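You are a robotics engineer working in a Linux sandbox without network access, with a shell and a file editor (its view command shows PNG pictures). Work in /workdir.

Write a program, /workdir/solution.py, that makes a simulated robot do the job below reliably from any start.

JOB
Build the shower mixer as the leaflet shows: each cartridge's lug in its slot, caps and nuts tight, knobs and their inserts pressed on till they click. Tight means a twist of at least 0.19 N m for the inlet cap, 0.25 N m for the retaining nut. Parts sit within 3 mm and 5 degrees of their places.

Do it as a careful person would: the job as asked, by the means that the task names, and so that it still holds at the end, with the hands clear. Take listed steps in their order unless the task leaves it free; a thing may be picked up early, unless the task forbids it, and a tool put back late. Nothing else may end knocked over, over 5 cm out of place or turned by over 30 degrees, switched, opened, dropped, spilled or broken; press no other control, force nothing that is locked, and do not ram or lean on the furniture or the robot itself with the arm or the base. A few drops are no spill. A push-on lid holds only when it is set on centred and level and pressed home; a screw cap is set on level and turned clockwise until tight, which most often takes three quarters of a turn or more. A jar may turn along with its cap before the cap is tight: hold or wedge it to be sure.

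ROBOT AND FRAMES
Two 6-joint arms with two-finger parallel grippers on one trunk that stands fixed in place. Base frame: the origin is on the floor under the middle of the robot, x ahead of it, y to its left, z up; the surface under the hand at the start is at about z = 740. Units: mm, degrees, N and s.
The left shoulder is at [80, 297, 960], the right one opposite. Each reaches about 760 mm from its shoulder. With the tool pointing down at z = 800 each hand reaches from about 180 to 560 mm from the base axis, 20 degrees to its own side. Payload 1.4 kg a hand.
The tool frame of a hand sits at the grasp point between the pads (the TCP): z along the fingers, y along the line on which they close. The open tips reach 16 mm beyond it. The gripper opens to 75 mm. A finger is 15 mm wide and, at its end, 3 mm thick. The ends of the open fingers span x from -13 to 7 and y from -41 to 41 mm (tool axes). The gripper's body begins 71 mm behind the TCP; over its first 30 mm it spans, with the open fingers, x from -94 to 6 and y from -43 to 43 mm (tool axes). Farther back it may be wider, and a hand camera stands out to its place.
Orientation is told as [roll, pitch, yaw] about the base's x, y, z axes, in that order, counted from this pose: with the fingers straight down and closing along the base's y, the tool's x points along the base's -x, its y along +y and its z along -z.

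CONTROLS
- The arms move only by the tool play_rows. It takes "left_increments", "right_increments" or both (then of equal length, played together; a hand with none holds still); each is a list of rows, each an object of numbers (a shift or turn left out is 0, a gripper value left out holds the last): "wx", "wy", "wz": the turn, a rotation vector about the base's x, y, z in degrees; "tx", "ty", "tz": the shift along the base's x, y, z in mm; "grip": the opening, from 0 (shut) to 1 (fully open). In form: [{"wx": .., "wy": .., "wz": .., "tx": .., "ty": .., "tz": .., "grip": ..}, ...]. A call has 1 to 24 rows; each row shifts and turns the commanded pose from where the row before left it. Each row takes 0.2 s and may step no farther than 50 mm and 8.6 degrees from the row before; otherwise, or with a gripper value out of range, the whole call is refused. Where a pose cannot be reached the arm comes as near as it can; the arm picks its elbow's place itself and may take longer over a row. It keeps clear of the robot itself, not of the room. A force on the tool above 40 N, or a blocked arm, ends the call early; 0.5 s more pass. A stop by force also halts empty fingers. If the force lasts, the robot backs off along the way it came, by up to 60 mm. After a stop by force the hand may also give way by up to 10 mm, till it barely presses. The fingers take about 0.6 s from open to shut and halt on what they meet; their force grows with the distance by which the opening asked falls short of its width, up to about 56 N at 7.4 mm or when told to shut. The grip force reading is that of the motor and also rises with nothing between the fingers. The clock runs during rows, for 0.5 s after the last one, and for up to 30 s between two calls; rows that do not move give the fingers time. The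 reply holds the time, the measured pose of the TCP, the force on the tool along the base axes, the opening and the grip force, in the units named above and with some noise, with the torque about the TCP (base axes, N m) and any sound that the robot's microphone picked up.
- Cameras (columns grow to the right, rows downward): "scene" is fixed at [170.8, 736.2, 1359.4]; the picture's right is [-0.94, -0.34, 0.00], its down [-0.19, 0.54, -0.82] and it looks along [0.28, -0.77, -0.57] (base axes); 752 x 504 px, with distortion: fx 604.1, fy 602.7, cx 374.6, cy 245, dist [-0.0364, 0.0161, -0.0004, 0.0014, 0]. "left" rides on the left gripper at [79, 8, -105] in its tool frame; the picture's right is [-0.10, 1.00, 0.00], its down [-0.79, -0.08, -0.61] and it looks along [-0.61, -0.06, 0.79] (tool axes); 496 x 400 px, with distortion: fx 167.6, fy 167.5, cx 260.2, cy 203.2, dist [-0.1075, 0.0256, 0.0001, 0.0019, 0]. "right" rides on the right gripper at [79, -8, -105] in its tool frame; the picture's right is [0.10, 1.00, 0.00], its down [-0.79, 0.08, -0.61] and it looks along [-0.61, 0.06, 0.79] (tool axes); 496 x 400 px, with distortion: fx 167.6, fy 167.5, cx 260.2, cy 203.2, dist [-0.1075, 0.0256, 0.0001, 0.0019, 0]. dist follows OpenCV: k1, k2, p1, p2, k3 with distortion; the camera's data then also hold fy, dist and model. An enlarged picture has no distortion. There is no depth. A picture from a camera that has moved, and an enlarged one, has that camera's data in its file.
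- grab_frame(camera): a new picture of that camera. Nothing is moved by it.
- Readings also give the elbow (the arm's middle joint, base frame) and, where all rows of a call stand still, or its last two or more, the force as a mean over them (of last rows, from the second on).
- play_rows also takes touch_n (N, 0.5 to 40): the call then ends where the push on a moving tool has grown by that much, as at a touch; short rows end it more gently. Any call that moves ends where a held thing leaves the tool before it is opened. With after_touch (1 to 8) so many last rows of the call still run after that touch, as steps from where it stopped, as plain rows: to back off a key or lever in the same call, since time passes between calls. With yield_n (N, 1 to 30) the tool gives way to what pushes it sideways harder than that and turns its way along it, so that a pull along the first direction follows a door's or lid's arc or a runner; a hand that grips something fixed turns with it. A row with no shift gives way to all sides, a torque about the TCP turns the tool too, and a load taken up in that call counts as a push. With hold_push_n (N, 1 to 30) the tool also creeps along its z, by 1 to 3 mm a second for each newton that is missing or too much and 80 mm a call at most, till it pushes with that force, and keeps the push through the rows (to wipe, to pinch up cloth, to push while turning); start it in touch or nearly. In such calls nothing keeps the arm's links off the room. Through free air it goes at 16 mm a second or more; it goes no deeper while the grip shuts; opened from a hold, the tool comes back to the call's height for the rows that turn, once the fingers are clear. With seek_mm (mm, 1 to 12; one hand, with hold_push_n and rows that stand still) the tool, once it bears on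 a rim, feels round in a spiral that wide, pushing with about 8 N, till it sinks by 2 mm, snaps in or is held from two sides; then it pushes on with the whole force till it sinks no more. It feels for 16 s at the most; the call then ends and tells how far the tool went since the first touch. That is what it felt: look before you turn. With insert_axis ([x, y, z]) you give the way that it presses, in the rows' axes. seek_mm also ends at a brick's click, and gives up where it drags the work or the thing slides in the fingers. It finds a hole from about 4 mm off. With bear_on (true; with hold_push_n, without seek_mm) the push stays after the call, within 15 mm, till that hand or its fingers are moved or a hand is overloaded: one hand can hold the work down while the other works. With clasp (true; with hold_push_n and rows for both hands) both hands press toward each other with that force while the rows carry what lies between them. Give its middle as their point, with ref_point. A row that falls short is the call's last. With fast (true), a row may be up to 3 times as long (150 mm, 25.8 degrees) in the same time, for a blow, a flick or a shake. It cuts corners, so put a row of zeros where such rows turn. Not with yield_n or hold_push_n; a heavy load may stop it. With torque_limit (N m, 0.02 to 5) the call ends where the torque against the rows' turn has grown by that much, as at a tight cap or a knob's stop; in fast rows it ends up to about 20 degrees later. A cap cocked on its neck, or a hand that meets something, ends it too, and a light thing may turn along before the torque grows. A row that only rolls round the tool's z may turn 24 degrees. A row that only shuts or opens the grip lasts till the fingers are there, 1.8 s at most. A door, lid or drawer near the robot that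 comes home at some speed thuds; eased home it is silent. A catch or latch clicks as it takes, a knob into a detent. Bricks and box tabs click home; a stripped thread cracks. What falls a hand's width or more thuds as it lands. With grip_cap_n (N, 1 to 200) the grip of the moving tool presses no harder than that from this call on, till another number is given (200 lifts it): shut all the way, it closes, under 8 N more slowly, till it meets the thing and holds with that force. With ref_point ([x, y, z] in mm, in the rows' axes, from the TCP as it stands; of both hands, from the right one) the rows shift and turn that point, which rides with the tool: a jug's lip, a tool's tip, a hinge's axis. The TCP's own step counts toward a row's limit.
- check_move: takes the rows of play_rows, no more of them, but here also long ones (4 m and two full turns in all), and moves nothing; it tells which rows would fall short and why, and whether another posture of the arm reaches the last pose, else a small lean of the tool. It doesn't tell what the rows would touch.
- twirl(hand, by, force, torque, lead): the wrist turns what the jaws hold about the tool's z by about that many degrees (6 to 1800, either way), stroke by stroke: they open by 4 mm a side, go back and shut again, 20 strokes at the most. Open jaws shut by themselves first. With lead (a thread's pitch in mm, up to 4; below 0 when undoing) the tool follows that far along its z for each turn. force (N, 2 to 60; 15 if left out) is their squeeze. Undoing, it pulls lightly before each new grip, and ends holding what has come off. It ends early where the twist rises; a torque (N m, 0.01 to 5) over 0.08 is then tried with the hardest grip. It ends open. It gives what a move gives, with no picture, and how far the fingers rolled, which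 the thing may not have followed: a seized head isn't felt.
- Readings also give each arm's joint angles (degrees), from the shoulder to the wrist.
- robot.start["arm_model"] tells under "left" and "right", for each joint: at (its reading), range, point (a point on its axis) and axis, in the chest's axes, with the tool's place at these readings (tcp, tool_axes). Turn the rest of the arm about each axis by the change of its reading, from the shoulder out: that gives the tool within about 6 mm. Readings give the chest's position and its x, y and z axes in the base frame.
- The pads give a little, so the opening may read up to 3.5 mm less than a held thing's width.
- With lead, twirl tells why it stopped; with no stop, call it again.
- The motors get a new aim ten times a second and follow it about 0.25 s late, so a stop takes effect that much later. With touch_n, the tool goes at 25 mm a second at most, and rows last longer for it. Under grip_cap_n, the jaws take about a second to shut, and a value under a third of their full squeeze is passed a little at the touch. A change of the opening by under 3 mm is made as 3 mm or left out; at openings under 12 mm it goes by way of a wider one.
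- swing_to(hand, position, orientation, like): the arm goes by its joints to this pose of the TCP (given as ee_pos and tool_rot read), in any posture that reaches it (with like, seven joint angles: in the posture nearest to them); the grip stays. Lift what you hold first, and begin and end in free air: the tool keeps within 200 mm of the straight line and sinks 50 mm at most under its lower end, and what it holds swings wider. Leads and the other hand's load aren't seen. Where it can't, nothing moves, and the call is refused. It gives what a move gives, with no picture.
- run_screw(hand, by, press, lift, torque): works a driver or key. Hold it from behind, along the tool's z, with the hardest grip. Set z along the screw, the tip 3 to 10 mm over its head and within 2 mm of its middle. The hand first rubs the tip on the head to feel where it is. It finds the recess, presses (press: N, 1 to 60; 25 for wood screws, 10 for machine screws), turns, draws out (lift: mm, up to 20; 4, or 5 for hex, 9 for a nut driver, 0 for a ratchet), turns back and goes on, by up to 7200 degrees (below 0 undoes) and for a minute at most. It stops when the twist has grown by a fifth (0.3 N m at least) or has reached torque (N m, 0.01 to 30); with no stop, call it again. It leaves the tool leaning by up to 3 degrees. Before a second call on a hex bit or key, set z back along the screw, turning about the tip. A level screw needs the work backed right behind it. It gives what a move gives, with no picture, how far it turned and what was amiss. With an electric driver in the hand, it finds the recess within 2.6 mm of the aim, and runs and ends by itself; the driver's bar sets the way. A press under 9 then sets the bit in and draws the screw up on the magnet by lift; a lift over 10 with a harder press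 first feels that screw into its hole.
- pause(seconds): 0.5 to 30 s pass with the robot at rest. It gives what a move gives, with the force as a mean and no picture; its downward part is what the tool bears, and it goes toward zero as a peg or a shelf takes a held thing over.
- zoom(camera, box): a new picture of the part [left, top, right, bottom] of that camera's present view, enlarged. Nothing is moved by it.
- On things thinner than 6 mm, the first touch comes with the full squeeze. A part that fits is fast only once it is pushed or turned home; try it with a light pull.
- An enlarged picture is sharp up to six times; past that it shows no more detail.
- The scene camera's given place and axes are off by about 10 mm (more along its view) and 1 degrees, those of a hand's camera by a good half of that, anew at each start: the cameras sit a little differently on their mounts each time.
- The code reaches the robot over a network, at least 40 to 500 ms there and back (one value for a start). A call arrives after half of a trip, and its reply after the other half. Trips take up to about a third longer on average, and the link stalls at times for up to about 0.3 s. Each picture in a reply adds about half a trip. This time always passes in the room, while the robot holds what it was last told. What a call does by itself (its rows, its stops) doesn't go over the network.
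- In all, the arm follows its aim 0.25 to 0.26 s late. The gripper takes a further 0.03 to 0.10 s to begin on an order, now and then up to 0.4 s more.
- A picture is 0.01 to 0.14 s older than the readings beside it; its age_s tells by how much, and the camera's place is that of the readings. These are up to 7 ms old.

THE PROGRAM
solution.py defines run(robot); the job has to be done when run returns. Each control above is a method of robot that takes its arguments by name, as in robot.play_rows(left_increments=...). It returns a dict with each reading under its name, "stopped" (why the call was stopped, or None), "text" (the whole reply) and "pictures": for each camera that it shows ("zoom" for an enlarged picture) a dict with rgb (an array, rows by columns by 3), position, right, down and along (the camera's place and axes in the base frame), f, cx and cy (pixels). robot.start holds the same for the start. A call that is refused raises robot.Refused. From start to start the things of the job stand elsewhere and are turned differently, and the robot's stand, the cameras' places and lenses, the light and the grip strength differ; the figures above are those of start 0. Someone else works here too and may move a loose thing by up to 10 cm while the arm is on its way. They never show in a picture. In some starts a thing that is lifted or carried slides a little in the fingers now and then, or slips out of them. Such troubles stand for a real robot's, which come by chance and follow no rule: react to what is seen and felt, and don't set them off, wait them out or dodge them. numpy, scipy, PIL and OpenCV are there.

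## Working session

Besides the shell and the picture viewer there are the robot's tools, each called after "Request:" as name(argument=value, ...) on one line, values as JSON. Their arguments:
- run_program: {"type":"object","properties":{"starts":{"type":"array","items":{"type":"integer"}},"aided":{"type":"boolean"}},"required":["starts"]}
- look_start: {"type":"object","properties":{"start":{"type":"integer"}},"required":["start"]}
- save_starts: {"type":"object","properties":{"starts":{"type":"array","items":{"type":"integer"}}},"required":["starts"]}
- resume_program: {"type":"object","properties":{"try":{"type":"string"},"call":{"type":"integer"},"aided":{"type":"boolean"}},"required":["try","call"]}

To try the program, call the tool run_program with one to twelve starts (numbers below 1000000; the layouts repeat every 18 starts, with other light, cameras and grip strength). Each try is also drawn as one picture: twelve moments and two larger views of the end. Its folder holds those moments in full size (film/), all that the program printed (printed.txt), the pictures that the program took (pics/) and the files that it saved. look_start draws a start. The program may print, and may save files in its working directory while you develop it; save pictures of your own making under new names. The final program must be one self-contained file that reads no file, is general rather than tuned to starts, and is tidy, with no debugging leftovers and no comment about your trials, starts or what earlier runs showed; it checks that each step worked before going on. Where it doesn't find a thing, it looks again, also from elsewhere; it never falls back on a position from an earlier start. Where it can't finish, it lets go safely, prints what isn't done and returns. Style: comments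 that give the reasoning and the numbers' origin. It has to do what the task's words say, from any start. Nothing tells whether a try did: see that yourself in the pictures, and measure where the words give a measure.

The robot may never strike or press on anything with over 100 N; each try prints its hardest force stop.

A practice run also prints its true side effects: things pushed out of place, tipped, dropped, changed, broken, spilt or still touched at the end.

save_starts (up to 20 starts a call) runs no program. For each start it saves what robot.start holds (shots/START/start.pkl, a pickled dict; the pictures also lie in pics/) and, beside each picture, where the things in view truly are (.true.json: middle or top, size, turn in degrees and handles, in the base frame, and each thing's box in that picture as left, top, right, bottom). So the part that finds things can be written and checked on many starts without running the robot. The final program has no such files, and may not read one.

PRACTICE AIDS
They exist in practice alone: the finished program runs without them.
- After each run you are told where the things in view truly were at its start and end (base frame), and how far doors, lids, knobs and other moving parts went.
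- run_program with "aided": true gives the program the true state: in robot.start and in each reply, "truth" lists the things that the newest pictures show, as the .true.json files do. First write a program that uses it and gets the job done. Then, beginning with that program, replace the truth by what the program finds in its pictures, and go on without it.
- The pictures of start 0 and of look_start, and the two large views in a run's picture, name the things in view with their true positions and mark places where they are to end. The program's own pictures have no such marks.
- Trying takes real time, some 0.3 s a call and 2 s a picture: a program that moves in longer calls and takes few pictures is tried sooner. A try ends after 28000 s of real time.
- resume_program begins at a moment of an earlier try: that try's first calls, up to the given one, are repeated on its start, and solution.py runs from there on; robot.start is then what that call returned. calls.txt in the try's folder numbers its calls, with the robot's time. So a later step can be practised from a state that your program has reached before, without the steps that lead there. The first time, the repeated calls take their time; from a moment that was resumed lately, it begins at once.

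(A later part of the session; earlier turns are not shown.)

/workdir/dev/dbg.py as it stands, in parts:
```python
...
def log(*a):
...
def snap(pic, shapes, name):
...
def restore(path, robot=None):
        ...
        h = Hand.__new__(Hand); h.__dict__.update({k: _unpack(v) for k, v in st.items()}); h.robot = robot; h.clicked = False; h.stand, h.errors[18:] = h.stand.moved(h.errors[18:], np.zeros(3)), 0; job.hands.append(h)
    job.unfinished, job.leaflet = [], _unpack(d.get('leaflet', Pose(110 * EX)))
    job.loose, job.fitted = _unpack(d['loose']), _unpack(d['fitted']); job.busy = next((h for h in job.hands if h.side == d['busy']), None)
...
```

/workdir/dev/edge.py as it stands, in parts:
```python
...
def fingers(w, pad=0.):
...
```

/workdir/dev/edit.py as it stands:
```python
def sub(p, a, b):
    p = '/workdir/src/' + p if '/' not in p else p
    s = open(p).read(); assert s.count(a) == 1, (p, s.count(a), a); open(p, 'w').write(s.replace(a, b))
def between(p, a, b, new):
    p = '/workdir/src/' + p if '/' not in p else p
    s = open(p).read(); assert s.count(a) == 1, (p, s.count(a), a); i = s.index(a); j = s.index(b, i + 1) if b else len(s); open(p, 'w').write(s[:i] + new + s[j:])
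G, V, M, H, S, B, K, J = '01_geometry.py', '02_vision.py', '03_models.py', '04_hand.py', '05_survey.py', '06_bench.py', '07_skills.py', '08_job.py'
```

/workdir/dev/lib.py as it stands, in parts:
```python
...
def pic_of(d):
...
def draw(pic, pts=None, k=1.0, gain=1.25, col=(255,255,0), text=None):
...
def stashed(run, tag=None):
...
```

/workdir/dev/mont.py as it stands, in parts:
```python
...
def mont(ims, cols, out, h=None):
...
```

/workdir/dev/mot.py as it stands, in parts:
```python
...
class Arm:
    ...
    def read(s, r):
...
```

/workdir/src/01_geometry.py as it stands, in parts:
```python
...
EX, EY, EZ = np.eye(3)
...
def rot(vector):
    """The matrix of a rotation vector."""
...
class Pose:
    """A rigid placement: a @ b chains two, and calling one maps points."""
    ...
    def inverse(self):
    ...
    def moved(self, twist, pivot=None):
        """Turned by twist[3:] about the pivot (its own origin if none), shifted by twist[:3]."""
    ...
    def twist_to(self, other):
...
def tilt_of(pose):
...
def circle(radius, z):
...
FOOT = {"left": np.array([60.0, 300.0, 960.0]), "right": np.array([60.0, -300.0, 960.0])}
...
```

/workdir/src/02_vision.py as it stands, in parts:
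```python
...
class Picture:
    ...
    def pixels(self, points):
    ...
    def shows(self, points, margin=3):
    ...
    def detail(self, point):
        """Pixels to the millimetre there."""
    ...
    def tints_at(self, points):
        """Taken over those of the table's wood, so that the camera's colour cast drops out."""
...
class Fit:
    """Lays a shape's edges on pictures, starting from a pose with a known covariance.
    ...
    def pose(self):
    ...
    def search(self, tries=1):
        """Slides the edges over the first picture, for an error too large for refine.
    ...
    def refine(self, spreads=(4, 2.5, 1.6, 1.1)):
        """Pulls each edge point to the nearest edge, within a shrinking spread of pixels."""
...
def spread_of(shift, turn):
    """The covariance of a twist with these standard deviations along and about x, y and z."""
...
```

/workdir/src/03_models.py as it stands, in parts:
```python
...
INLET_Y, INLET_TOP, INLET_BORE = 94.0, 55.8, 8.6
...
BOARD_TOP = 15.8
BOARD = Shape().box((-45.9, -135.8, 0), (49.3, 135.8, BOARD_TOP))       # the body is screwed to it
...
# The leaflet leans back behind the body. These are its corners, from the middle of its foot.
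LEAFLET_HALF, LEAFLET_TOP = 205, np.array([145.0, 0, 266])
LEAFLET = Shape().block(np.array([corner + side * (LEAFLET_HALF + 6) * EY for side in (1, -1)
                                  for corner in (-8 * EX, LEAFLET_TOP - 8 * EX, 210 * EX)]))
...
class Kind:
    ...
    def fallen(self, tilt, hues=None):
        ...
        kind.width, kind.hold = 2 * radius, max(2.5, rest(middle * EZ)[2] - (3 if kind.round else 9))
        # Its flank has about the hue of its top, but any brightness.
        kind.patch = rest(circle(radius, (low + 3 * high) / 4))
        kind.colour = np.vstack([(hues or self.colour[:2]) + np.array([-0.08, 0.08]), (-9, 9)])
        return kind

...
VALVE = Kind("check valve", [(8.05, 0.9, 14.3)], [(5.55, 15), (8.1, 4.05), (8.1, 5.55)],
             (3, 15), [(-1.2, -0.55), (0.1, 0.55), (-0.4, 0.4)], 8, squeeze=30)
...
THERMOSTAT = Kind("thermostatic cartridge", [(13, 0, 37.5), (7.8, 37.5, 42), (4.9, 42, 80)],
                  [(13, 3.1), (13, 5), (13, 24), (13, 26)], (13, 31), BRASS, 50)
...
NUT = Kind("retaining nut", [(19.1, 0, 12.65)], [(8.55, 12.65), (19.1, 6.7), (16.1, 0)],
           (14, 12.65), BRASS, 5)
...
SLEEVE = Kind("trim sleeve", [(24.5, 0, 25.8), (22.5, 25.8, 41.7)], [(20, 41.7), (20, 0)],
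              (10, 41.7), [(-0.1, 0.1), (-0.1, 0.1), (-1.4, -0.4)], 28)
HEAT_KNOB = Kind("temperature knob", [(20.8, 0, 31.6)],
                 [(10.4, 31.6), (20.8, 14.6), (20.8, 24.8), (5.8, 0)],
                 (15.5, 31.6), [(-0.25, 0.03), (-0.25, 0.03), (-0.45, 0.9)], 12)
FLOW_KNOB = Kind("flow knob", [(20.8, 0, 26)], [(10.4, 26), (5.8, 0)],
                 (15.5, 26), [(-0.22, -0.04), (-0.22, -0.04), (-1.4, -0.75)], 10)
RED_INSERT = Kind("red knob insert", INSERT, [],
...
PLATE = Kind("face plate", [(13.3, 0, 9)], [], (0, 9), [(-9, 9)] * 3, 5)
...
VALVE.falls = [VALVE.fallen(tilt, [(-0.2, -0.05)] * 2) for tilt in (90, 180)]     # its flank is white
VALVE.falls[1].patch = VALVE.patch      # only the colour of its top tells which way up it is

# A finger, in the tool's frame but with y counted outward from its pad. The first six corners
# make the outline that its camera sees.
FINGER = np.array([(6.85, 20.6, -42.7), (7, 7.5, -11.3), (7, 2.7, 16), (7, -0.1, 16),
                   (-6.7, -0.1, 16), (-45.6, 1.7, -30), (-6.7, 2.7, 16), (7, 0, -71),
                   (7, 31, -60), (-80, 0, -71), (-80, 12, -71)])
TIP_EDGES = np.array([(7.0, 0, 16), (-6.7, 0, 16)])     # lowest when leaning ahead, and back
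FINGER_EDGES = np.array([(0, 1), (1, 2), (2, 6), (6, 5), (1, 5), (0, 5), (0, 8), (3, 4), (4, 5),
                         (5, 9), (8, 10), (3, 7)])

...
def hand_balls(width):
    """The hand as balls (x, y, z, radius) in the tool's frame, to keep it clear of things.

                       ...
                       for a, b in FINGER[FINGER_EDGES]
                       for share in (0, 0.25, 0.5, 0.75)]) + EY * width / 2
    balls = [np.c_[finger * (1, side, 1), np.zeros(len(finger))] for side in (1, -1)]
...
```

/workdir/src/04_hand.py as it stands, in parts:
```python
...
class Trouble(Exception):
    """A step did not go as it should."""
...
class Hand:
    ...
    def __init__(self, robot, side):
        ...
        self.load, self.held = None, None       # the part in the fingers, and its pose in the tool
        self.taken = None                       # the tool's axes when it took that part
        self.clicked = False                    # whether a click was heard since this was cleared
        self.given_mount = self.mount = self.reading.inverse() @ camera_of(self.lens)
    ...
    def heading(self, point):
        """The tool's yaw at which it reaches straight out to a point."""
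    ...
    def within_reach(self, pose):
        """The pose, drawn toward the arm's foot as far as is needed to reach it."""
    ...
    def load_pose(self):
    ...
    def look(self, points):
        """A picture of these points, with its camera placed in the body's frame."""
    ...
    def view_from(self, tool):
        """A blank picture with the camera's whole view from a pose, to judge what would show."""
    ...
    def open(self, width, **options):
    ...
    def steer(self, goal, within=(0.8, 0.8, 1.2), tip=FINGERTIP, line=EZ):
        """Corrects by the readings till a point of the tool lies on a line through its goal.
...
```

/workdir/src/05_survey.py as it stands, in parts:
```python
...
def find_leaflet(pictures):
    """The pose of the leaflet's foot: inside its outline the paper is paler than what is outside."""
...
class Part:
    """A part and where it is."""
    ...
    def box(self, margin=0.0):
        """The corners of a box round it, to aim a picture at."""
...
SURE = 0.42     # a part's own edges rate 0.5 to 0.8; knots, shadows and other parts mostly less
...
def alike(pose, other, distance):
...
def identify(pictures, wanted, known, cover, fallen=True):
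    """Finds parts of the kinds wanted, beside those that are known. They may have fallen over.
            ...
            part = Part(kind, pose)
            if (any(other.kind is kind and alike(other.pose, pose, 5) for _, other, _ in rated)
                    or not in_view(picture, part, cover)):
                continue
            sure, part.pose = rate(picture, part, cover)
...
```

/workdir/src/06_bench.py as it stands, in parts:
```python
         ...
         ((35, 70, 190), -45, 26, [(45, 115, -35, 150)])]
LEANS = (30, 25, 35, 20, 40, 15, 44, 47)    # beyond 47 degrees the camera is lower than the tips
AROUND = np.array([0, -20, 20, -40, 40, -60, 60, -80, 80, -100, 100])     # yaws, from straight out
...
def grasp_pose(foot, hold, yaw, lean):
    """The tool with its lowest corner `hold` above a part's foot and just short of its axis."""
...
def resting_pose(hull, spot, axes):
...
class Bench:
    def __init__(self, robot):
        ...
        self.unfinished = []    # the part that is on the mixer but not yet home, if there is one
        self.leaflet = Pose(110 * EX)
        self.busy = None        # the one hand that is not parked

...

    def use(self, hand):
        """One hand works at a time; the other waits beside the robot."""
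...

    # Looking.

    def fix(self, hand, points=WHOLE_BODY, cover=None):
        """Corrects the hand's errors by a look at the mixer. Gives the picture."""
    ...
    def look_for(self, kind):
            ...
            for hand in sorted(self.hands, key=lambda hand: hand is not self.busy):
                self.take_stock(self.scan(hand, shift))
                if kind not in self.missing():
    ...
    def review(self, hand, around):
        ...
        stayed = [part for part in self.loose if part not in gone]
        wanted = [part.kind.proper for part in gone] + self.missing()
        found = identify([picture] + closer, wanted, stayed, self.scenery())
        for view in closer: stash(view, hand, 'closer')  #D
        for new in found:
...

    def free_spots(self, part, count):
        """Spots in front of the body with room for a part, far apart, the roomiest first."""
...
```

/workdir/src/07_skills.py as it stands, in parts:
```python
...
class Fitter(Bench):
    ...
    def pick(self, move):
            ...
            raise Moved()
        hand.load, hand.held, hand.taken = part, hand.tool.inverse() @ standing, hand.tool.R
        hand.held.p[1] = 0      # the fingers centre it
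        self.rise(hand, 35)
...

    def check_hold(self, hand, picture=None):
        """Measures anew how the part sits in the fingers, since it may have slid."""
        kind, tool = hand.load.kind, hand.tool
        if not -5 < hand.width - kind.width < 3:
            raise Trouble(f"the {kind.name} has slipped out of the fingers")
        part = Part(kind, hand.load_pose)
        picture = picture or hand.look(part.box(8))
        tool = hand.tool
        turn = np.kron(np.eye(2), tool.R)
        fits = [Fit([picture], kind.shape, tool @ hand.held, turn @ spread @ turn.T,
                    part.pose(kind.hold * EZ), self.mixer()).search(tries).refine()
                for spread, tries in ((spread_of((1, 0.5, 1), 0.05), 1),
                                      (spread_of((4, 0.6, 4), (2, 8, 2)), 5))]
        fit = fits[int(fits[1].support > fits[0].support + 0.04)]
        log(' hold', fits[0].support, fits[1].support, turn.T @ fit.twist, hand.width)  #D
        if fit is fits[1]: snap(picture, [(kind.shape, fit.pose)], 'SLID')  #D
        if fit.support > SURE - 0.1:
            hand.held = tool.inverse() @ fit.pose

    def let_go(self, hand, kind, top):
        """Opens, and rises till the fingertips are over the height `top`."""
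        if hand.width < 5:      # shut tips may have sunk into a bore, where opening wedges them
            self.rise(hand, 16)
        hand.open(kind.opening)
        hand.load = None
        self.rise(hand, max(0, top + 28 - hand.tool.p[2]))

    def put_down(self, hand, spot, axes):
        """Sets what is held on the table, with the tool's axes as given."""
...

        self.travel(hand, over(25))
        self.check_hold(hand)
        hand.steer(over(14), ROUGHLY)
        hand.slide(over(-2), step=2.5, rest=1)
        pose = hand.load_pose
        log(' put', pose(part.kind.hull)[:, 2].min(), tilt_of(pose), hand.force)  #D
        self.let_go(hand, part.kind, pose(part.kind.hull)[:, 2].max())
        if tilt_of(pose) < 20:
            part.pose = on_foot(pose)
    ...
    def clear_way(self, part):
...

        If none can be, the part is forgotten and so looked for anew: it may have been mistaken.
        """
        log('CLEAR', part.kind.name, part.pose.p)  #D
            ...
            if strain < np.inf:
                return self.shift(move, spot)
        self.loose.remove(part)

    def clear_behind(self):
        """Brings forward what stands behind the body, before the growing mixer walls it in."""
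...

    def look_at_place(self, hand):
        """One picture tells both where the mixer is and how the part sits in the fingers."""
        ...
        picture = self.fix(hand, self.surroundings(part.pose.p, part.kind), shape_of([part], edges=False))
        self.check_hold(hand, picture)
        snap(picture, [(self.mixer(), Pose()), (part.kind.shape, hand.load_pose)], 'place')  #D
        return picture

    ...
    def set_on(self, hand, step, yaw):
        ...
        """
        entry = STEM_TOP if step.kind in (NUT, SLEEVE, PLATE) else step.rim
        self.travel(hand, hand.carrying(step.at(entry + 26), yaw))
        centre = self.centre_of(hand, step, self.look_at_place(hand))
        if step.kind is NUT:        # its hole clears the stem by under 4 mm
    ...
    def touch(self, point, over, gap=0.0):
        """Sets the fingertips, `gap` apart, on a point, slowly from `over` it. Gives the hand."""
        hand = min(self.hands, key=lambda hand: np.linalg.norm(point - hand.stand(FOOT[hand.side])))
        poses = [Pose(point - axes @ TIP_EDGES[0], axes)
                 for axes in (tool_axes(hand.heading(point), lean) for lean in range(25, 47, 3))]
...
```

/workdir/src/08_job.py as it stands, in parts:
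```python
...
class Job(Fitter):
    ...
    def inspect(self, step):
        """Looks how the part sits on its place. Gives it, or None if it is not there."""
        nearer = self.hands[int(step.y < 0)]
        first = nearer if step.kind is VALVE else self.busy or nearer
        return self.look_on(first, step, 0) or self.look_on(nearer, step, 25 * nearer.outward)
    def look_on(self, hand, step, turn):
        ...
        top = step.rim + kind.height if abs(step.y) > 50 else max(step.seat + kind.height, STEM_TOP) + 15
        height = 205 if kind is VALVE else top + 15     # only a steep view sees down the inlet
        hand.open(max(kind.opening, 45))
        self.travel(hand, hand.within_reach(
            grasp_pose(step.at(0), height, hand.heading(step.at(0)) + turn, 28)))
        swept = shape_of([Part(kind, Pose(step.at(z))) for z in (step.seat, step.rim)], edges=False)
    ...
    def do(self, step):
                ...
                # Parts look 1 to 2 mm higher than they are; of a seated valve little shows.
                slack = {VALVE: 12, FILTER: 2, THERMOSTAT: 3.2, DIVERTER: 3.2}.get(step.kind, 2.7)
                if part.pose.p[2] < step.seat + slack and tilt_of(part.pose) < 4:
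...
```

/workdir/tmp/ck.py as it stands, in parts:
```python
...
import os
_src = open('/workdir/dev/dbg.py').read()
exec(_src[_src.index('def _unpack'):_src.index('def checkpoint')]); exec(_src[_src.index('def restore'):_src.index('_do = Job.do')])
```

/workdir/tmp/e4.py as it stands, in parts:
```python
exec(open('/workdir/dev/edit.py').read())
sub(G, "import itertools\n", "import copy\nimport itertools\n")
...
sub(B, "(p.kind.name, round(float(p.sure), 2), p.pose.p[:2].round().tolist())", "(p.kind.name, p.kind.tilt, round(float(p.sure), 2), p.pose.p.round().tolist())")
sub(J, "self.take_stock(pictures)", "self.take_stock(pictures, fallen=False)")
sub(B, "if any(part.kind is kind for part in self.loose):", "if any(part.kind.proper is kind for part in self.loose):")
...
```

```bash
cd /workdir; cat > tmp/t74.py <<'EOF'
exec(open('/workdir/tmp/ck.py').read())
for s in (24,26,28,30,31,32):
    job=restore('/workdir/runs/069_start%d/ck0.pkl'%s)
    for st in STEPS[:2]:
        h=min(job.hands,key=lambda h: np.linalg.norm(st.at(0)-h.stand(FOOT[h.side]))); h.width=45; out=[]
        for lean,height in ((28,205),(35,205),(35,240),(40,205),(40,240)):
            t=h.within_reach(grasp_pose(st.at(0),height,h.heading(st.at(0)),lean)); v=h.view_from(t); d=v.camera.p-st.at(INLET_TOP)
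            out.append('%2.0f/%3.0f/%3.0f'%(np.degrees(np.arctan2(np.linalg.norm(d[:2]),d[2])),np.linalg.norm(d),v.pixels(st.at(INLET_TOP)[None])[0][1]))
        print(s,st.y,h.side,np.linalg.norm((st.at(0)-h.stand(FOOT[h.side]))[:2]).round(),out)
job=restore('/workdir/runs/069_start32/ck15.pkl'); fk=[p for p in job.loose if p.kind is FLOW_KNOB][0]
for d in stashed('069_start32')[-25:]:
    p=pic_of(d); pts=fk.pose(FLOW_KNOB.patch)
    if p.shows(pts).all(): print(d['tag'],np.median(p.tints_at(pts),axis=0), p.detail(fk.pose.p))
EOF
python3 tmp/t74.py
```

```text
24 94.0 left 475.0 ['29/250/ 83', '33/241/ 65', '29/271/ 45', '35/234/ 52', '31/263/ 27']
24 -94.0 left 550.0 ['30/252/ 86', '33/241/ 65', '29/271/ 45', '35/234/ 52', '31/263/ 27']
26 94.0 left 488.0 ['30/263/ 84', '34/253/ 68', '30/283/ 48', '36/246/ 56', '32/275/ 32']
26 -94.0 right 525.0 ['28/241/ 77', '32/232/ 59', '28/263/ 37', '34/226/ 44', '29/255/ 17']
28 94.0 right 583.0 ['35/276/105', '32/247/ 60', '32/288/ 58', '34/241/ 46', '30/270/ 22']
28 -94.0 right 522.0 ['29/256/ 77', '32/247/ 60', '28/278/ 39', '34/241/ 46', '30/270/ 22']
30 94.0 right 562.0 ['33/265/ 96', '33/247/ 67', '29/277/ 46', '36/240/ 54', '31/269/ 30']
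30 -94.0 right 516.0 ['30/257/ 84', '33/247/ 67', '29/277/ 46', '36/240/ 54', '31/269/ 30']
31 94.0 left 534.0 ['29/251/ 78', '32/242/ 60', '29/272/ 39', '35/235/ 47', '31/264/ 21']
31 -94.0 right 566.0 ['33/262/ 96', '33/245/ 67', '29/275/ 46', '36/238/ 54', '31/267/ 29']
32 94.0 left 534.0 ['29/254/ 81', '32/245/ 63', '28/275/ 43', '35/238/ 50', '30/268/ 26']
32 -94.0 right 483.0 ['28/249/ 73', '31/240/ 55', '27/271/ 33', '34/233/ 40', '29/263/ 14']
closer [-0.21 -0.2  -0.38] 1.5601083676830765
closer [-0.2  -0.2  -0.33] 1.2991472365256715
closer [-0.21 -0.2  -0.28] 3.5643499296369945
closer [-0.2  -0.2  -0.35] 1.427397355782001
review [-0.21 -0.2  -0.28] 1.0247749028137618
review [-0.03 -0.03  0.1 ] 0.4321399698285555
closer [-0.03 -0.03  0.19] 0.5080669229963202
review [-0.03 -0.03  0.1 ] 0.9106083404255895
```

```bash
cd /workdir; cat > tmp/e.py <<'EOF'
exec(open('/workdir/dev/edit.py').read())
sub(M, '''(7, 31, -60), (-80, 0, -71), (-80, 12, -71)])''', '''(7, 31, -60), (-87, 0, -52), (-87, 31, -52)])''')
sub(M, '''                         (5, 9), (8, 10), (3, 7)])''', '''                         (5, 9), (5, 10), (9, 10), (8, 10), (3, 7)])''')
sub(M, '''for share in (0, 0.25, 0.5, 0.75)]) + EY * width / 2''', '''for share in np.arange(5) / 5]) + EY * width / 2''')
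sub(M, '''        # Its flank has about the hue of its top, but any brightness.
        kind.patch = rest(circle(radius, (low + 3 * high) / 4))
        kind.colour = np.vstack([(hues or self.colour[:2]) + np.array([-0.08, 0.08]), (-9, 9)])
''', '''        # Its flank has about the hue of its top, but any brightness.
        kind.patch = rest(circle(radius, (low + 3 * high) / 4))
        kind.colour = np.vstack([(hues or self.colour[:2]) + np.array([-0.08, 0.08]), (-9, 9)])
''')
sub(M, "(-0.22, -0.04), (-1.4, -0.75)], 10)", "(-0.22, -0.04), (-1.4, -0.45)], 10)")
sub(B, "LEANS = (30, 25, 35, 20, 40, 15, 44, 47)    # beyond 47 degrees the camera is lower than the tips",
       "LEANS = (30, 25, 35, 20, 40, 15, 44, 47, 50)    # at 50 degrees the camera is as low as the tips")
sub(J, '''        nearer = self.hands[int(step.y < 0)]
''', '''        nearer = self.nearer_hand(step.at(0))
''')
sub(J, '''        height = 205 if kind is VALVE else top + 15     # only a steep view sees down the inlet
''', '''        # Only a view within about 35 degrees of the upright sees down to a seated valve.
        height, lean = (240, 35) if kind is VALVE else (top + 15, 28)
''')
sub(J, "hand.heading(step.at(0)) + turn, 28)))", "hand.heading(step.at(0)) + turn, lean)))")
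sub(K, "        hand = min(self.hands, key=lambda hand: np.linalg.norm(point - hand.stand(FOOT[hand.side])))\n", "        hand = self.nearer_hand(point)\n")
sub(B, '''    def use(self, hand):''', '''    def nearer_hand(self, point):
        return min(self.hands, key=lambda hand: np.linalg.norm(point - hand.stand(FOOT[hand.side])))

    def use(self, hand):''')
sub(J, "FILTER: 2, THERMOSTAT", "FILTER: 2.6, THERMOSTAT")
EOF
python3 tmp/e.py; cat tmp/t60.py; grep -n "fallen" src/0[5-8]*.py
```

```text
exec(open('/workdir/dev/lib.py').read())
import sys, resource
for r in sys.argv[1:]:
    D = stashed(r, 'scan')[:14]
    pics = [pic_of(d) for d in D]
    t = time.time()
    cover = body_shape().add(LEAFLET, find_leaflet(pics)).add(HIGH_TABLE)
    found = identify(pics, [s.kind for s in STEPS], [], cover, False)
    T = [t for t in truth_of(int(r.split('start')[1]))]
    print(r, len(found), round(time.time() - t), resource.getrusage(0).ru_maxrss // 1000, [(p.kind.name[:9], round(float(p.sure), 2), p.pose.p[:2].round().tolist()) for p in found if p.sure < .58 or p.kind is FILTER], flush=True)
src/05_survey.py:182:def identify(pictures, wanted, known, cover, fallen=True):
src/05_survey.py:183:    """Finds parts of the kinds wanted, beside those that are known. They may have fallen over.
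src/05_survey.py:189:    ledges += [(BOARD, BOARD_TOP)] * fallen
src/05_survey.py:190:    kinds = [way for kind in dict.fromkeys(wanted) for way in [kind] + fallen * kind.falls]
src/06_bench.py:160:    def take_stock(self, pictures, fallen=True):
src/06_bench.py:161:        found = identify(pictures, self.missing(), self.loose, self.scenery(), fallen)
src/06_bench.py:303:        """A move, and the spot where it ends, that brings a fallen part nearer to standing.
src/08_job.py:158:        self.take_stock(pictures, fallen=False)
```

```bash
cd /workdir; cat > tmp/t75.py <<'EOF'
exec(open('/workdir/tmp/ck.py').read())
job=restore('/workdir/runs/069_start30/ck0.pkl')
D=stashed('069_start30','scan')[14:21]; ims=[]
for d in D:
    p=pic_of(d)
    if p.shows(np.array([[157,220,5.]]),10)[0]:
        im=draw(p,np.vstack([circle(12,0)+(157,220,0), job.leaflet(np.vstack([np.linspace(205*EY,205*EY+LEAFLET_TOP,60),np.linspace(205*EY,205*EY+210*EX,60),np.linspace(205*EY,0*EY,60)]))])); ims.append(im)
mont(ims,2,'tmp/m.png',h=500)
EOF
python3 tmp/t75.py
```

```text
(no output)
```

View /workdir/tmp/m.png

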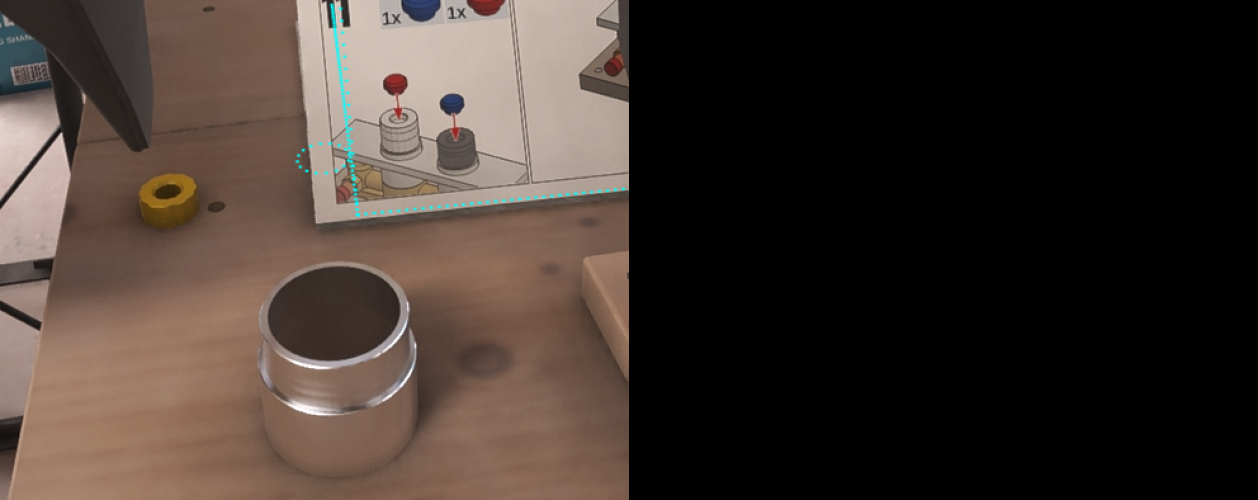

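```bash
cd /workdir; grep -a -h '^leaflet' runs/069_*/log.txt runs/055_*/log.txt | tr '\n' ';'; cat > tmp/t75.py <<'EOF'
exec(open('/workdir/tmp/ck.py').read())
ims=[]
for s in (24,26,28,30,31,32):
    job=restore('/workdir/runs/069_start%d/ck0.pkl'%s)
    D=stashed('069_start%d'%s,'scan')[:14]
    for side in (1,-1):
        c=job.leaflet(side*205*EY)
        ps=[pic_of(d) for d in D]; ps=[p for p in ps if p.shows(c[None],10)[0]]
        if not ps: ims.append(np.zeros((220,220,3),np.uint8)); continue
        p=max(ps,key=lambda p:p.detail(c)); Y=side*LEAFLET_HALF*EY
        im=cv2.rotate(draw(p,job.leaflet(np.vstack([np.linspace(Y,Y+LEAFLET_TOP,90),np.linspace(Y,0*EY,60)]))),cv2.ROTATE_180)
        u=p.pixels(c[None])[0].astype(int); r=int(55*p.detail(c)); im=cv2.copyMakeBorder(im,r,r,r,r,0)[u[1]:u[1]+2*r,u[0]:u[0]+2*r]
        im=cv2.rotate(cv2.resize(im,(220,220)),cv2.ROTATE_180); cv2.putText(im,str(s),(4,16),0,.5,(0,255,0),1); ims.append(im)
mont(ims,6,'tmp/m.png')
EOF
python3 tmp/t75.py
```

```text
leaflet 26.48 [113.0, 63.0, 0.0] -0.0;leaflet 25.96 [116.0, -6.0, 0.0] -0.0;leaflet 26.71 [116.0, -12.0, 0.0] -0.0;leaflet 31.32 [110.0, 84.0, 0.0] 6.0;leaflet 29.47 [98.0, 6.0, 0.0] -4.0;leaflet 26.81 [116.0, 6.0, 0.0] -0.0;leaflet 25.38 [119.0, -9.0, 0.0] 2.0;
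```

View /workdir/tmp/m.png

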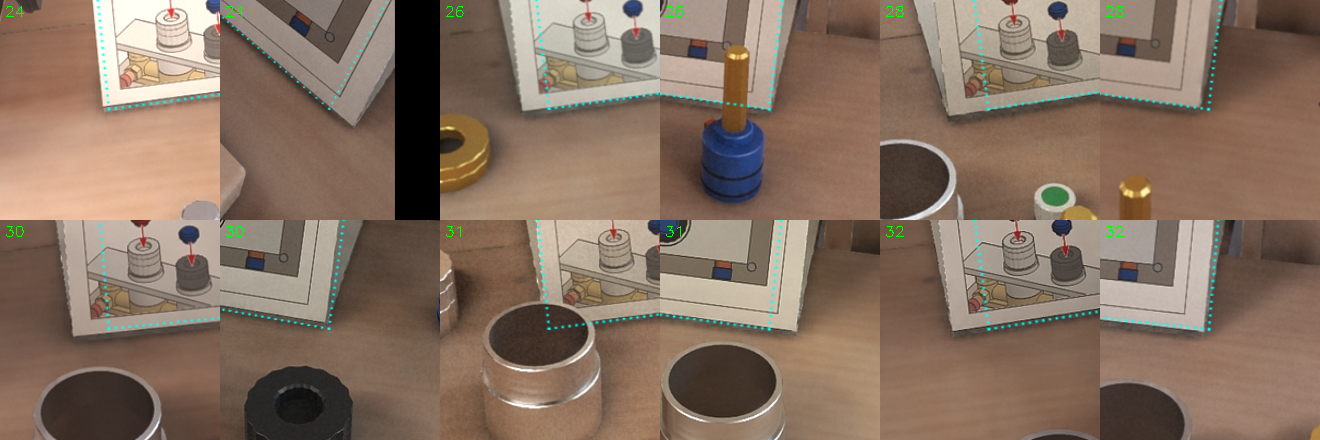

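```bash
cd /workdir; cat > tmp/t76.py <<'EOF'
exec(open('/workdir/tmp/ck.py').read())
for s in (24,28,30,31):
    P=[pic_of(d) for d in stashed('069_start%d'%s,'scan')[:14]]
    for LEAFLET_HALF in (209,211,213,215): print(s,LEAFLET_HALF,end=' '); find_leaflet(P)
EOF
python3 tmp/t76.py; cat > tmp/e.py <<'EOF'
exec(open('/workdir/dev/edit.py').read())
sub(S, '''def identify(pictures, wanted, known, cover, fallen=True):
    """Finds parts of the kinds wanted, beside those that are known. They may have fallen over.
''', '''def identify(pictures, wanted, known, cover, dropped=(), mistaken=()):
    """Finds parts of the kinds wanted, beside those that are known.

    Kinds that were `dropped` may lie any way up. What was `mistaken` before is passed over.
''')
sub(S, '''    ledges += [(BOARD, BOARD_TOP)] * fallen
    kinds = [way for kind in dict.fromkeys(wanted) for way in [kind] + fallen * kind.falls]
''', '''    ledges += [(BOARD, BOARD_TOP)] if dropped else []
    kinds = [way for kind in dict.fromkeys(wanted)
             for way in [kind] + (kind.falls if kind in dropped else [])]
''')
sub(S, '''            if (any(other.kind is kind and alike(other.pose, pose, 5) for _, other, _ in rated)
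''', '''            if (any(other.kind is kind and alike(other.pose, pose, 5) for _, other, _ in rated)
                    or any(other.kind is kind and alike(other.pose, pose, 20) for other in mistaken)
''')
sub(B, '''    def take_stock(self, pictures, fallen=True):
        found = identify(pictures, self.missing(), self.loose, self.scenery(), fallen)
''', '''    def take_stock(self, pictures, dropped=()):
        found = identify(pictures, self.missing(), self.loose, self.scenery(), dropped, self.mistaken)
''')
sub(B, "self.take_stock(self.scan(hand, shift))", "self.take_stock(self.scan(hand, shift), self.missing())")
sub(J, "self.take_stock(pictures, fallen=False)", "self.take_stock(pictures)")
sub(B, '''        wanted = [part.kind.proper for part in gone] + self.missing()
        found = identify([picture] + closer, wanted, stayed, self.scenery())
''', '''        wanted = self.missing() + [part.kind.proper for part in gone]
        dropped = self.missing() + [part.kind.proper for part in gone if part.kind.tilt]
        found = identify([picture] + closer, wanted, stayed, self.scenery(), dropped, self.mistaken)
''')
sub(B, '''        self.leaflet = Pose(110 * EX)
''', '''        self.mistaken = []      # what looked like a part, but where no hand could take it
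        self.leaflet = Pose(110 * EX)
''')
sub(K, '''        If none can be, the part is forgotten and so looked for anew: it may have been mistaken.
''', '''        If none can be, the part may have been mistaken, and it is looked for anew.
''')
sub(K, '''                return self.shift(move, spot)
        self.loose.remove(part)
''', '''                return self.shift(move, spot)
        self.loose.remove(part)
        self.mistaken.append(part)
''')
sub(M, '''VALVE.falls[1].patch = VALVE.patch      # only the colour of its top tells which way up it is
''', '''VALVE.falls[1].patch = VALVE.patch      # only the colour of its top tells which way up it is
for _kind in (HEAT_KNOB, FLOW_KNOB):    # both their faces have one colour, so the edges must tell
    _kind.falls[1].patch, _kind.falls[1].colour = _kind.patch, _kind.colour
''')
sub('/workdir/dev/dbg.py', "job.unfinished, job.leaflet = [],", "job.mistaken, job.unfinished, job.leaflet = [], [],")
EOF
python3 tmp/e.py; sed -n 165,335p src/02_vision.py
```

```text
24 209 leaflet 26.1 [113.0, 60.0, 0.0] -0.0
24 211 leaflet 31.69 [113.0, 57.0, 0.0] -0.0
24 213 leaflet 32.05 [113.0, 57.0, 0.0] -0.0
24 215 leaflet 29.38 [113.0, 57.0, 0.0] -0.0
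28 209 leaflet 26.15 [113.0, 9.0, 0.0] -0.0
28 211 leaflet 27.56 [113.0, 0.0, 0.0] -0.0
28 213 leaflet 28.71 [113.0, 3.0, 0.0] -0.0
28 215 leaflet 30.33 [116.0, 3.0, 0.0] -0.0
30 209 leaflet 28.07 [98.0, 15.0, 0.0] -4.0
30 211 leaflet 29.2 [98.0, 15.0, 0.0] -4.0
30 213 leaflet 33.9 [98.0, 18.0, 0.0] -4.0
30 215 leaflet 33.84 [98.0, 18.0, 0.0] -4.0
31 209 leaflet 24.53 [116.0, -3.0, 0.0] -0.0
31 211 leaflet 29.41 [116.0, 0.0, 0.0] -0.0
31 213 leaflet 29.94 [113.0, -3.0, 0.0] -0.0
31 215 leaflet 29.88 [116.0, 0.0, 0.0] -0.0
        """Colour gradients. Taking the root evens out the grain between light and dark."""
        smooth = cv2.GaussianBlur(np.sqrt(np.float32(self.rgb) + 8), (0, 0), blur)
        return [cv2.Sobel(smooth, -1, *order, scale=1 / 8) for order in ((1, 0), (0, 1))]

    def gradients_at(self, uv, blur):
        if blur not in self._cache:     # kept as thousandths: a survey holds many pictures
            self._cache[blur] = [np.int16(1000 * image) for image in self.gradients(blur)]
        return np.array([self.sample(image, uv) for image in self._cache[blur]]) / 1000

    def nearest_edges(self, uv, normals, spread):
        """How far along each normal the likeliest edge lies, and how sure that is (0 to 1)."""
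        step = max(0.5, spread / 3)
        offsets = np.arange(-9, 10) * step
        along = np.stack([-normals[:, 1], normals[:, 0]], 1)[:, None]
        across = normals[:, None]
        at = uv[:, None] + offsets[:, None] * across
        blur = 0.8 if spread < 2.5 else 1.5
        gx, gy = sum(self.gradients_at(at + k * along, blur) for k in (-1.5, 0, 1.5)) / 3
        power = np.maximum(np.linalg.norm(gx * across[..., :1] + gy * across[..., 1:], axis=2)
                           - np.linalg.norm(gx * along[..., :1] + gy * along[..., 1:], axis=2), 0)
        before, here, after = power[:, :-2], power[:, 1:-1], power[:, 2:]
        where = offsets[1:-1] + step * np.clip(
            0.5 * (before - after) / np.minimum(before - 2 * here + after, -1e-6), -0.5, 0.5)
        clear = here ** 2 / (here ** 2 + GRAIN ** 2) * np.sqrt(np.minimum(here / (6 * GRAIN), 1))
        weight = clear * ((here >= before) & (here > after)) * np.exp(-0.5 * (where / spread) ** 2)
        total = weight.sum(1)
        return (weight * where).sum(1) / (total + 1e-9), total / (total + 0.25)

    def edge_maps(self):
        """For eight directions: how clearly (0 to 255) an edge runs across it at each pixel."""
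        if "maps" not in self._cache:
            gx, gy = self.gradients(1.0)
            maps = []
            for angle in np.arange(8) * np.pi / 8:
                c, s = float(np.cos(angle)), float(np.sin(angle))
                power = np.maximum(np.linalg.norm(gx * c + gy * s, axis=2)
                                   - 1.5 * np.linalg.norm(gy * c - gx * s, axis=2), 0)
                maps.append(cv2.GaussianBlur(power / (power + GRAIN), (0, 0), 1.2))
            self._cache["maps"] = np.uint8(255 * np.array(maps))
        return self._cache["maps"]

    def place_scores(self, points, tangents, shifts):
        """How well the edge points lie on edges when all are moved by each of the shifts."""
        bins = self._bins(self.normals(points, tangents)[1])
        local = ((points - self.camera.p) @ self.camera.R)[:, None] + shifts @ self.camera.R
        uv = np.rint(self.centre + self.f * local[..., :2] / local[..., 2:]).astype(int)
        uv = np.clip(uv, 0, self.size - 1)
        return self.edge_maps()[bins[:, None], uv[..., 1], uv[..., 0]].mean(0) / 255

    @staticmethod
    def _bins(normals):
        return np.round(np.arctan2(normals[:, 1], normals[:, 0]) * 8 / np.pi).astype(int) % 8

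    def shift_scores(self, uv, normals, reach):
        """How well the edge points lie on edges when all are shifted by up to `reach` pixels."""
        maps = np.pad(self.edge_maps(), ((0, 0), (reach, reach), (reach, reach)))
        scores = np.zeros((2 * reach + 1, 2 * reach + 1), np.float32)
        for b, (x, y) in zip(self._bins(normals), np.round(uv).astype(int)):
            scores += maps[b, y:y + 2 * reach + 1, x:x + 2 * reach + 1]
        return scores / len(uv) / 255


GRAIN = 0.12    # the gradient that the cameras' grain and the wood's figure reach on their own


class Fit:
    """Lays a shape's edges on pictures, starting from a pose with a known covariance.

    The covariance is that of a twist about `pivot`. `cover` is a shape, in the pictures' frame,
    behind which edges are ignored. Gives pose, twist, information (the inverse covariance that
    the pictures alone yield), count (of edge points) and support (the share found on an edge).
    """

    def __init__(self, pictures, shape, pose, covariance, pivot, cover=None):
        self.pictures, self.shape, self.start = pictures, shape, pose
        self.pivot, self.cover = pivot, cover or Shape()
        self.covariance, self.prior = covariance, np.linalg.inv(covariance)
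        self.twist, self.information = np.zeros(6), np.zeros((6, 6))
        self.support, self.count = 0.0, 0

    @property
    def pose(self):
        return self.start.moved(self.twist, self.pivot)

    def _edges(self, picture, gap):
        """The shape's visible edge points, `gap` pixels apart, in its own frame."""
        pose, eye = self.pose, picture.camera.p
        points, tangents = self.shape.edges(pose.inverse()(eye), gap / picture.detail(pose.p))
        keep = picture.shows(pose(points))
        keep[keep] = ~self.cover.hides(pose(points[keep]), eye, 1.0)
        return points[keep], tangents[keep]

    def _slopes(self, picture, points):
        """How the points' pixels change with the twist."""
        arm = points - self.pivot - self.twist[:3]
        moves = [np.tile(e, (len(points), 1)) for e in np.eye(3)]
        moves += [np.radians(np.cross(e, arm)) for e in np.eye(3)]
        uv = picture.pixels(points)
        return np.stack([(picture.pixels(points + 0.01 * m) - uv) / 0.01 for m in moves], -1)

    def search(self, tries=1):
        """Slides the edges over the first picture, for an error too large for refine.

        With several tries it also varies what a slide cannot mend, such as distance and roll.
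        """
        picture = self.pictures[0]
        points, tangents = self._edges(picture, 5)
        if len(points) < 10:
            return self
        slopes = self._slopes(picture, self.pose(points))
        slide = slopes.mean(0)
        spread = slide @ self.covariance @ slide.T
        gain = self.covariance @ slide.T @ np.linalg.inv(spread)
        reach = int(np.clip(3 * np.sqrt(np.linalg.eigvalsh(spread)[-1]), 4, 120))
        shifts = np.stack(np.meshgrid(*[np.arange(-reach, reach + 1)] * 2), -1)
        unlikely = np.einsum("...i,ij,...j", shifts, np.linalg.inv(spread), shifts)
        values, vectors = np.linalg.eigh(self.covariance - gain @ slide @ self.covariance)
        root = vectors * np.sqrt(np.maximum(values, 0))
        modes = root @ np.linalg.svd((slopes - slide).reshape(-1, 6) @ root, False)[2][:2].T
        steps = np.linspace(-2, 2, tries) if tries > 1 else [0]
        best = -np.inf
        for amounts in itertools.product(steps, steps):
            twist = modes @ amounts
            pose = self.start.moved(twist, self.pivot)
            seen = picture.shows(pose(points))
            if seen.sum() < 10:
                continue
            scores = picture.shift_scores(
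                *picture.normals(pose(points[seen]), tangents[seen] @ pose.R.T), reach)
            # The penalty only breaks ties: three standard deviations cost about a twentieth.
            scores = scores * seen.mean() - 0.005 * (unlikely + np.dot(amounts, amounts))
            if scores.max() > best:
                best = scores.max()
                self.twist = twist + gain @ shifts.reshape(-1, 2)[scores.argmax()]
        return self

    def refine(self, spreads=(4, 2.5, 1.6, 1.1)):
        """Pulls each edge point to the nearest edge, within a shrinking spread of pixels."""
        for spread in spreads:
            edges = [self._edges(picture, 3) for picture in self.pictures]
            self.count = sum(len(points) for points, _ in edges)
            if self.count < 10:
                self.support = 0.0
                return self
            for _ in range(4):
                rows, misses, weights, pose = [], [], [], self.pose
                for picture, (points, tangents) in zip(self.pictures, edges):
                    if len(points):
                        uv, normals = picture.normals(pose(points), tangents @ pose.R.T)
                        miss, weight = picture.nearest_edges(uv, normals, spread)
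                        slopes = self._slopes(picture, pose(points))
                        rows.append(np.einsum("ni,nij->nj", normals, slopes))
                        misses.append(miss)
                        weights.append(weight)
                rows, miss, weight = map(np.concatenate, (rows, misses, weights))
                # Neighbouring points share their errors (chamfers, highlights), so together
                # they count as no more than 60 measurements of 0.7 pixels each.
                trust = weight * min(1.0, 60 / (weight.sum() + 1e-9)) / 0.7 ** 2
                self.information = rows.T @ (rows * trust[:, None])
                self.twist = self.twist + np.linalg.solve(
                    self.information + self.prior,
                    rows.T @ (trust * miss) - self.prior @ self.twist)
            self.support = weight.mean()
        return self


def spread_of(shift, turn):
    """The covariance of a twist with these standard deviations along and about x, y and z."""
    return np.diag(np.r_[np.broadcast_to(shift, 3), np.broadcast_to(turn, 3)].astype(float) ** 2)
```

```bash
cd /workdir; cat > tmp/e.py <<'EOF'
exec(open('/workdir/dev/edit.py').read())
sub(M, "LEAFLET_HALF, LEAFLET_TOP = 205,", "LEAFLET_HALF, LEAFLET_TOP = 213,")
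sub(M, "(LEAFLET_HALF + 6) * EY", "(LEAFLET_HALF + 4) * EY")
between(K, "    def check_hold(self, hand, picture=None):", "    def let_go(", '''    def check_hold(self, hand, picture=None):
        """Measures anew how the part sits in the fingers, since it may have slid or swung."""
        kind = hand.load.kind
        if not -5 < hand.width - kind.width < 3:
            raise Trouble(f"the {kind.name} has slipped out of the fingers")
        picture = picture or hand.look(Part(kind, hand.load_pose).box(8))
        tool, pivot = hand.tool, hand.load_pose(kind.hold * EZ)
        turn = np.kron(np.eye(2), tool.R)

        def fit_from(swing, spread, tries):
            pose = hand.load_pose.moved(np.r_[0, 0, 0, swing * tool.R[:, 1]], pivot)
            return Fit([picture], kind.shape, pose, turn @ spread @ turn.T, pivot,
                       self.mixer()).search(tries).refine()

        # The pads let it move only in their plane. A change has to fit clearly better than none.
        fit = fit_from(0, spread_of((1, 0.5, 1), 0.05), 1)
        first = fit.support  #D
        for swing in (0, -20, 20, -40, 40):
            if swing == 0 or fit.support < SURE + 0.1:
                other = fit_from(swing, spread_of((4, 0.6, 4), (2, 8, 2)), 5)
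                if other.support > fit.support + (0.1 if swing else 0.04):
                    fit = other
        log(' hold', first, fit.support, turn.T @ hand.load_pose.twist_to(fit.pose), hand.width)  #D
        if fit.support != first: snap(picture, [(kind.shape, fit.pose)], 'SLID')  #D
        if fit.support > SURE - 0.1:
            hand.held = tool.inverse() @ fit.pose

''')
sub(K, '''        hand.load, hand.held, hand.taken = part, hand.tool.inverse() @ standing, hand.tool.R
''', '''        hand.load, hand.taken = part, hand.tool.R
        hand.held = hand.first_held = hand.tool.inverse() @ standing
''')
sub(K, '''        self.travel(hand, over(25))
        self.check_hold(hand)
        hand.steer(over(14), ROUGHLY)
''', '''        self.travel(hand, over(25))
        self.check_hold(hand)
        if hand.swung > 8:
            spot, axes = self.plan_levelling(hand, spot, axes)
            log(' LEVEL', hand.swung, spot)  #D
            self.travel(hand, over(25))
        hand.steer(over(14), ROUGHLY)
''')
sub(B, '''    def free_spots(self, part, count):''', '''    def plan_levelling(self, hand, spot, axes):
        """A spot, and axes for the tool, that make up for a part's having swung in the fingers."""
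        hull, balls = hand.held(hand.load.kind.hull), hand_balls(hand.load.kind.opening)
        level = axes @ hand.first_held.R @ hand.held.R.T
        for other in [spot] + self.free_spots(hand.load, 15):
            turned = rot((hand.heading(other) - hand.heading(spot)) * EZ) @ level
            if self.strain(hand, resting_pose(hull, other, turned), balls, self.obstacles()) < 8:
                return other, turned
        return spot, axes

    def free_spots(self, part, count):''')
sub(H, '''        self.taken = None                       # the tool's axes when it took that part
''', '''        self.taken, self.first_held = None, None    # the tool's axes and that pose, when it took it
''')
sub(H, '''    # Looking.

    def _zoom''', '''    @property
    def swung(self):
        """By how much what is held has tipped in the fingers since it was taken."""
        return tilt_of(self.first_held.inverse() @ self.held)

    # Looking.

    def _zoom''')
sub(K, '''        self.check_hold(hand, picture)
        snap(''', '''        self.check_hold(hand, picture)
        self.check_swing(hand)
        snap(''')
sub(K, '''    def look_at_place(self, hand):''', '''    @staticmethod
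    def check_swing(hand):
        """The hand has room to lean about ten degrees otherwise than was planned."""
        if hand.swung > 10:
            raise Trouble(f"the {hand.load.kind.name} has swung round in the fingers")

    def look_at_place(self, hand):''')
sub(K, '''        entry = STEM_TOP if step.kind in (NUT, SLEEVE, PLATE) else step.rim
''', '''        entry = STEM_TOP if step.kind in (NUT, SLEEVE, PLATE) else step.rim
        self.check_swing(hand)
''')
EOF
python3 tmp/e.py; grep -a -h ' hold ' runs/069_*/log.txt | python3 -c "
import sys,re,numpy as np
R=[[float(x) for x in re.findall(r'-?\d+\.?\d*',l)] for l in sys.stdin]; R=np.array(R)
print(len(R), np.percentile(R[:,:2].max(1),[1,2,5,10,25,50])); print(R[(R[:,1]>R[:,0]+.04)|(R[:,:2].max(1)<.5)].round(2).tolist())"
cat > tmp/t77.py <<'EOF'
exec(open('/workdir/tmp/ck.py').read())
# all layouts: can each part be planned for, in order, from the first checkpoint?
import sys
seen={}
for f in sorted(glob.glob('/workdir/runs/0[5-9]*_start*/ck0.pkl')):
    s=int(f.split('start')[1].split('/')[0])%18
    try: job=restore(f)
    except Exception as e: continue
    if len(job.loose)==18: seen[s]=f
print(sorted(seen))
for s,f in sorted(seen.items()):
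    if len(sys.argv)>1 and str(s) not in sys.argv[1:]: continue
    job=restore(f); out=[]; t=time.time()
    for st in STEPS:
        if st.kind is THERMOSTAT:
            for part in list(job.loose):
                x,y,_=part.pose.p
                if x>40 and abs(y)<175 and part.kind is not THERMOSTAT:
                    m,spot,strain=job.plan_shift(part)
                    if strain<np.inf: part.pose=Pose(spot)
                    else: out.append('BEHIND! '+part.kind.name)
        part=max([p for p in job.loose if p.kind is st.kind],key=lambda p:p.pose.p[1]*np.sign(st.y)); goal=Pose(st.at(st.rim))
        m=job.plan_move(part,goal); strain=m.strain; txt=''
        if strain>8:
            m2,spot,s2=job.plan_shift(part,goal); txt='shift %.1f lean %s'%(s2,m2 and m2.lean)
        if strain>5: out.append('%s %s %.1f lean %d %s'%(st.kind.name,part.pose.p[:2].round(),strain,m.lean,txt))
        job.loose.remove(part)
        if st.twist or st.kind in LUG_TOP:
            try:
                h,lean,a,b=job.plan_turning(Part(st.kind,Pose(st.at(st.seat+4))))
                if a-b<70: out.append('turn %s %d'%(st.kind.name,a-b))
            except Trouble as e: out.append(str(e))
        job.fitted.append(Part(st.kind,Pose(st.at(st.seat))))
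    print(s,round(time.time()-t),out,flush=True)
EOF
timeout 550 python3 tmp/t77.py
```

```text
566 [0.54 0.55 0.57 0.6  0.66 0.7 ]
[[0.55, 0.62, -0.06, 0.06, 0.8, 0.04, 1.44, 0.05, 28.9], [0.34, 0.37, 2.01, 0.21, -6.47, -0.01, 0.02, 0.01, 8.8], [0.38, 0.44, 8.93, -0.09, 3.8, -1.52, -17.13, 0.49, 8.8], [0.25, 0.66, -8.9, -0.1, 14.6, 1.45, -15.36, -0.08, 9.1], [0.66, 0.71, -0.13, -0.39, 0.12, 0.28, 0.19, 1.37, 25.5], [0.2, 0.55, -8.3, 0.31, -1.13, -0.24, -0.2, 0.3, 24.2]]
[0, 2, 3, 4, 5, 6, 7, 8, 9, 10, 11, 12, 13, 14, 15, 16, 17]
0 4 []
2 4 []
3 4 ['check valve [ 63. -27.] inf lean 0 shift inf lean None']
4 4 []
5 4 ['trim sleeve [117. 296.] 5.0 lean 47 ']
6 4 []
7 5 []
8 4 []
9 5 []
10 3 []
11 5 []
12 4 ['temperature stop ring [132. 289.] 10.0 lean 50 shift 9.4 lean 50']
13 6 ['BEHIND! retaining nut', 'retaining nut [ 69. -43.] inf lean 0 shift inf lean None']
14 5 []
15 4 []
16 5 []
17 5 []
```

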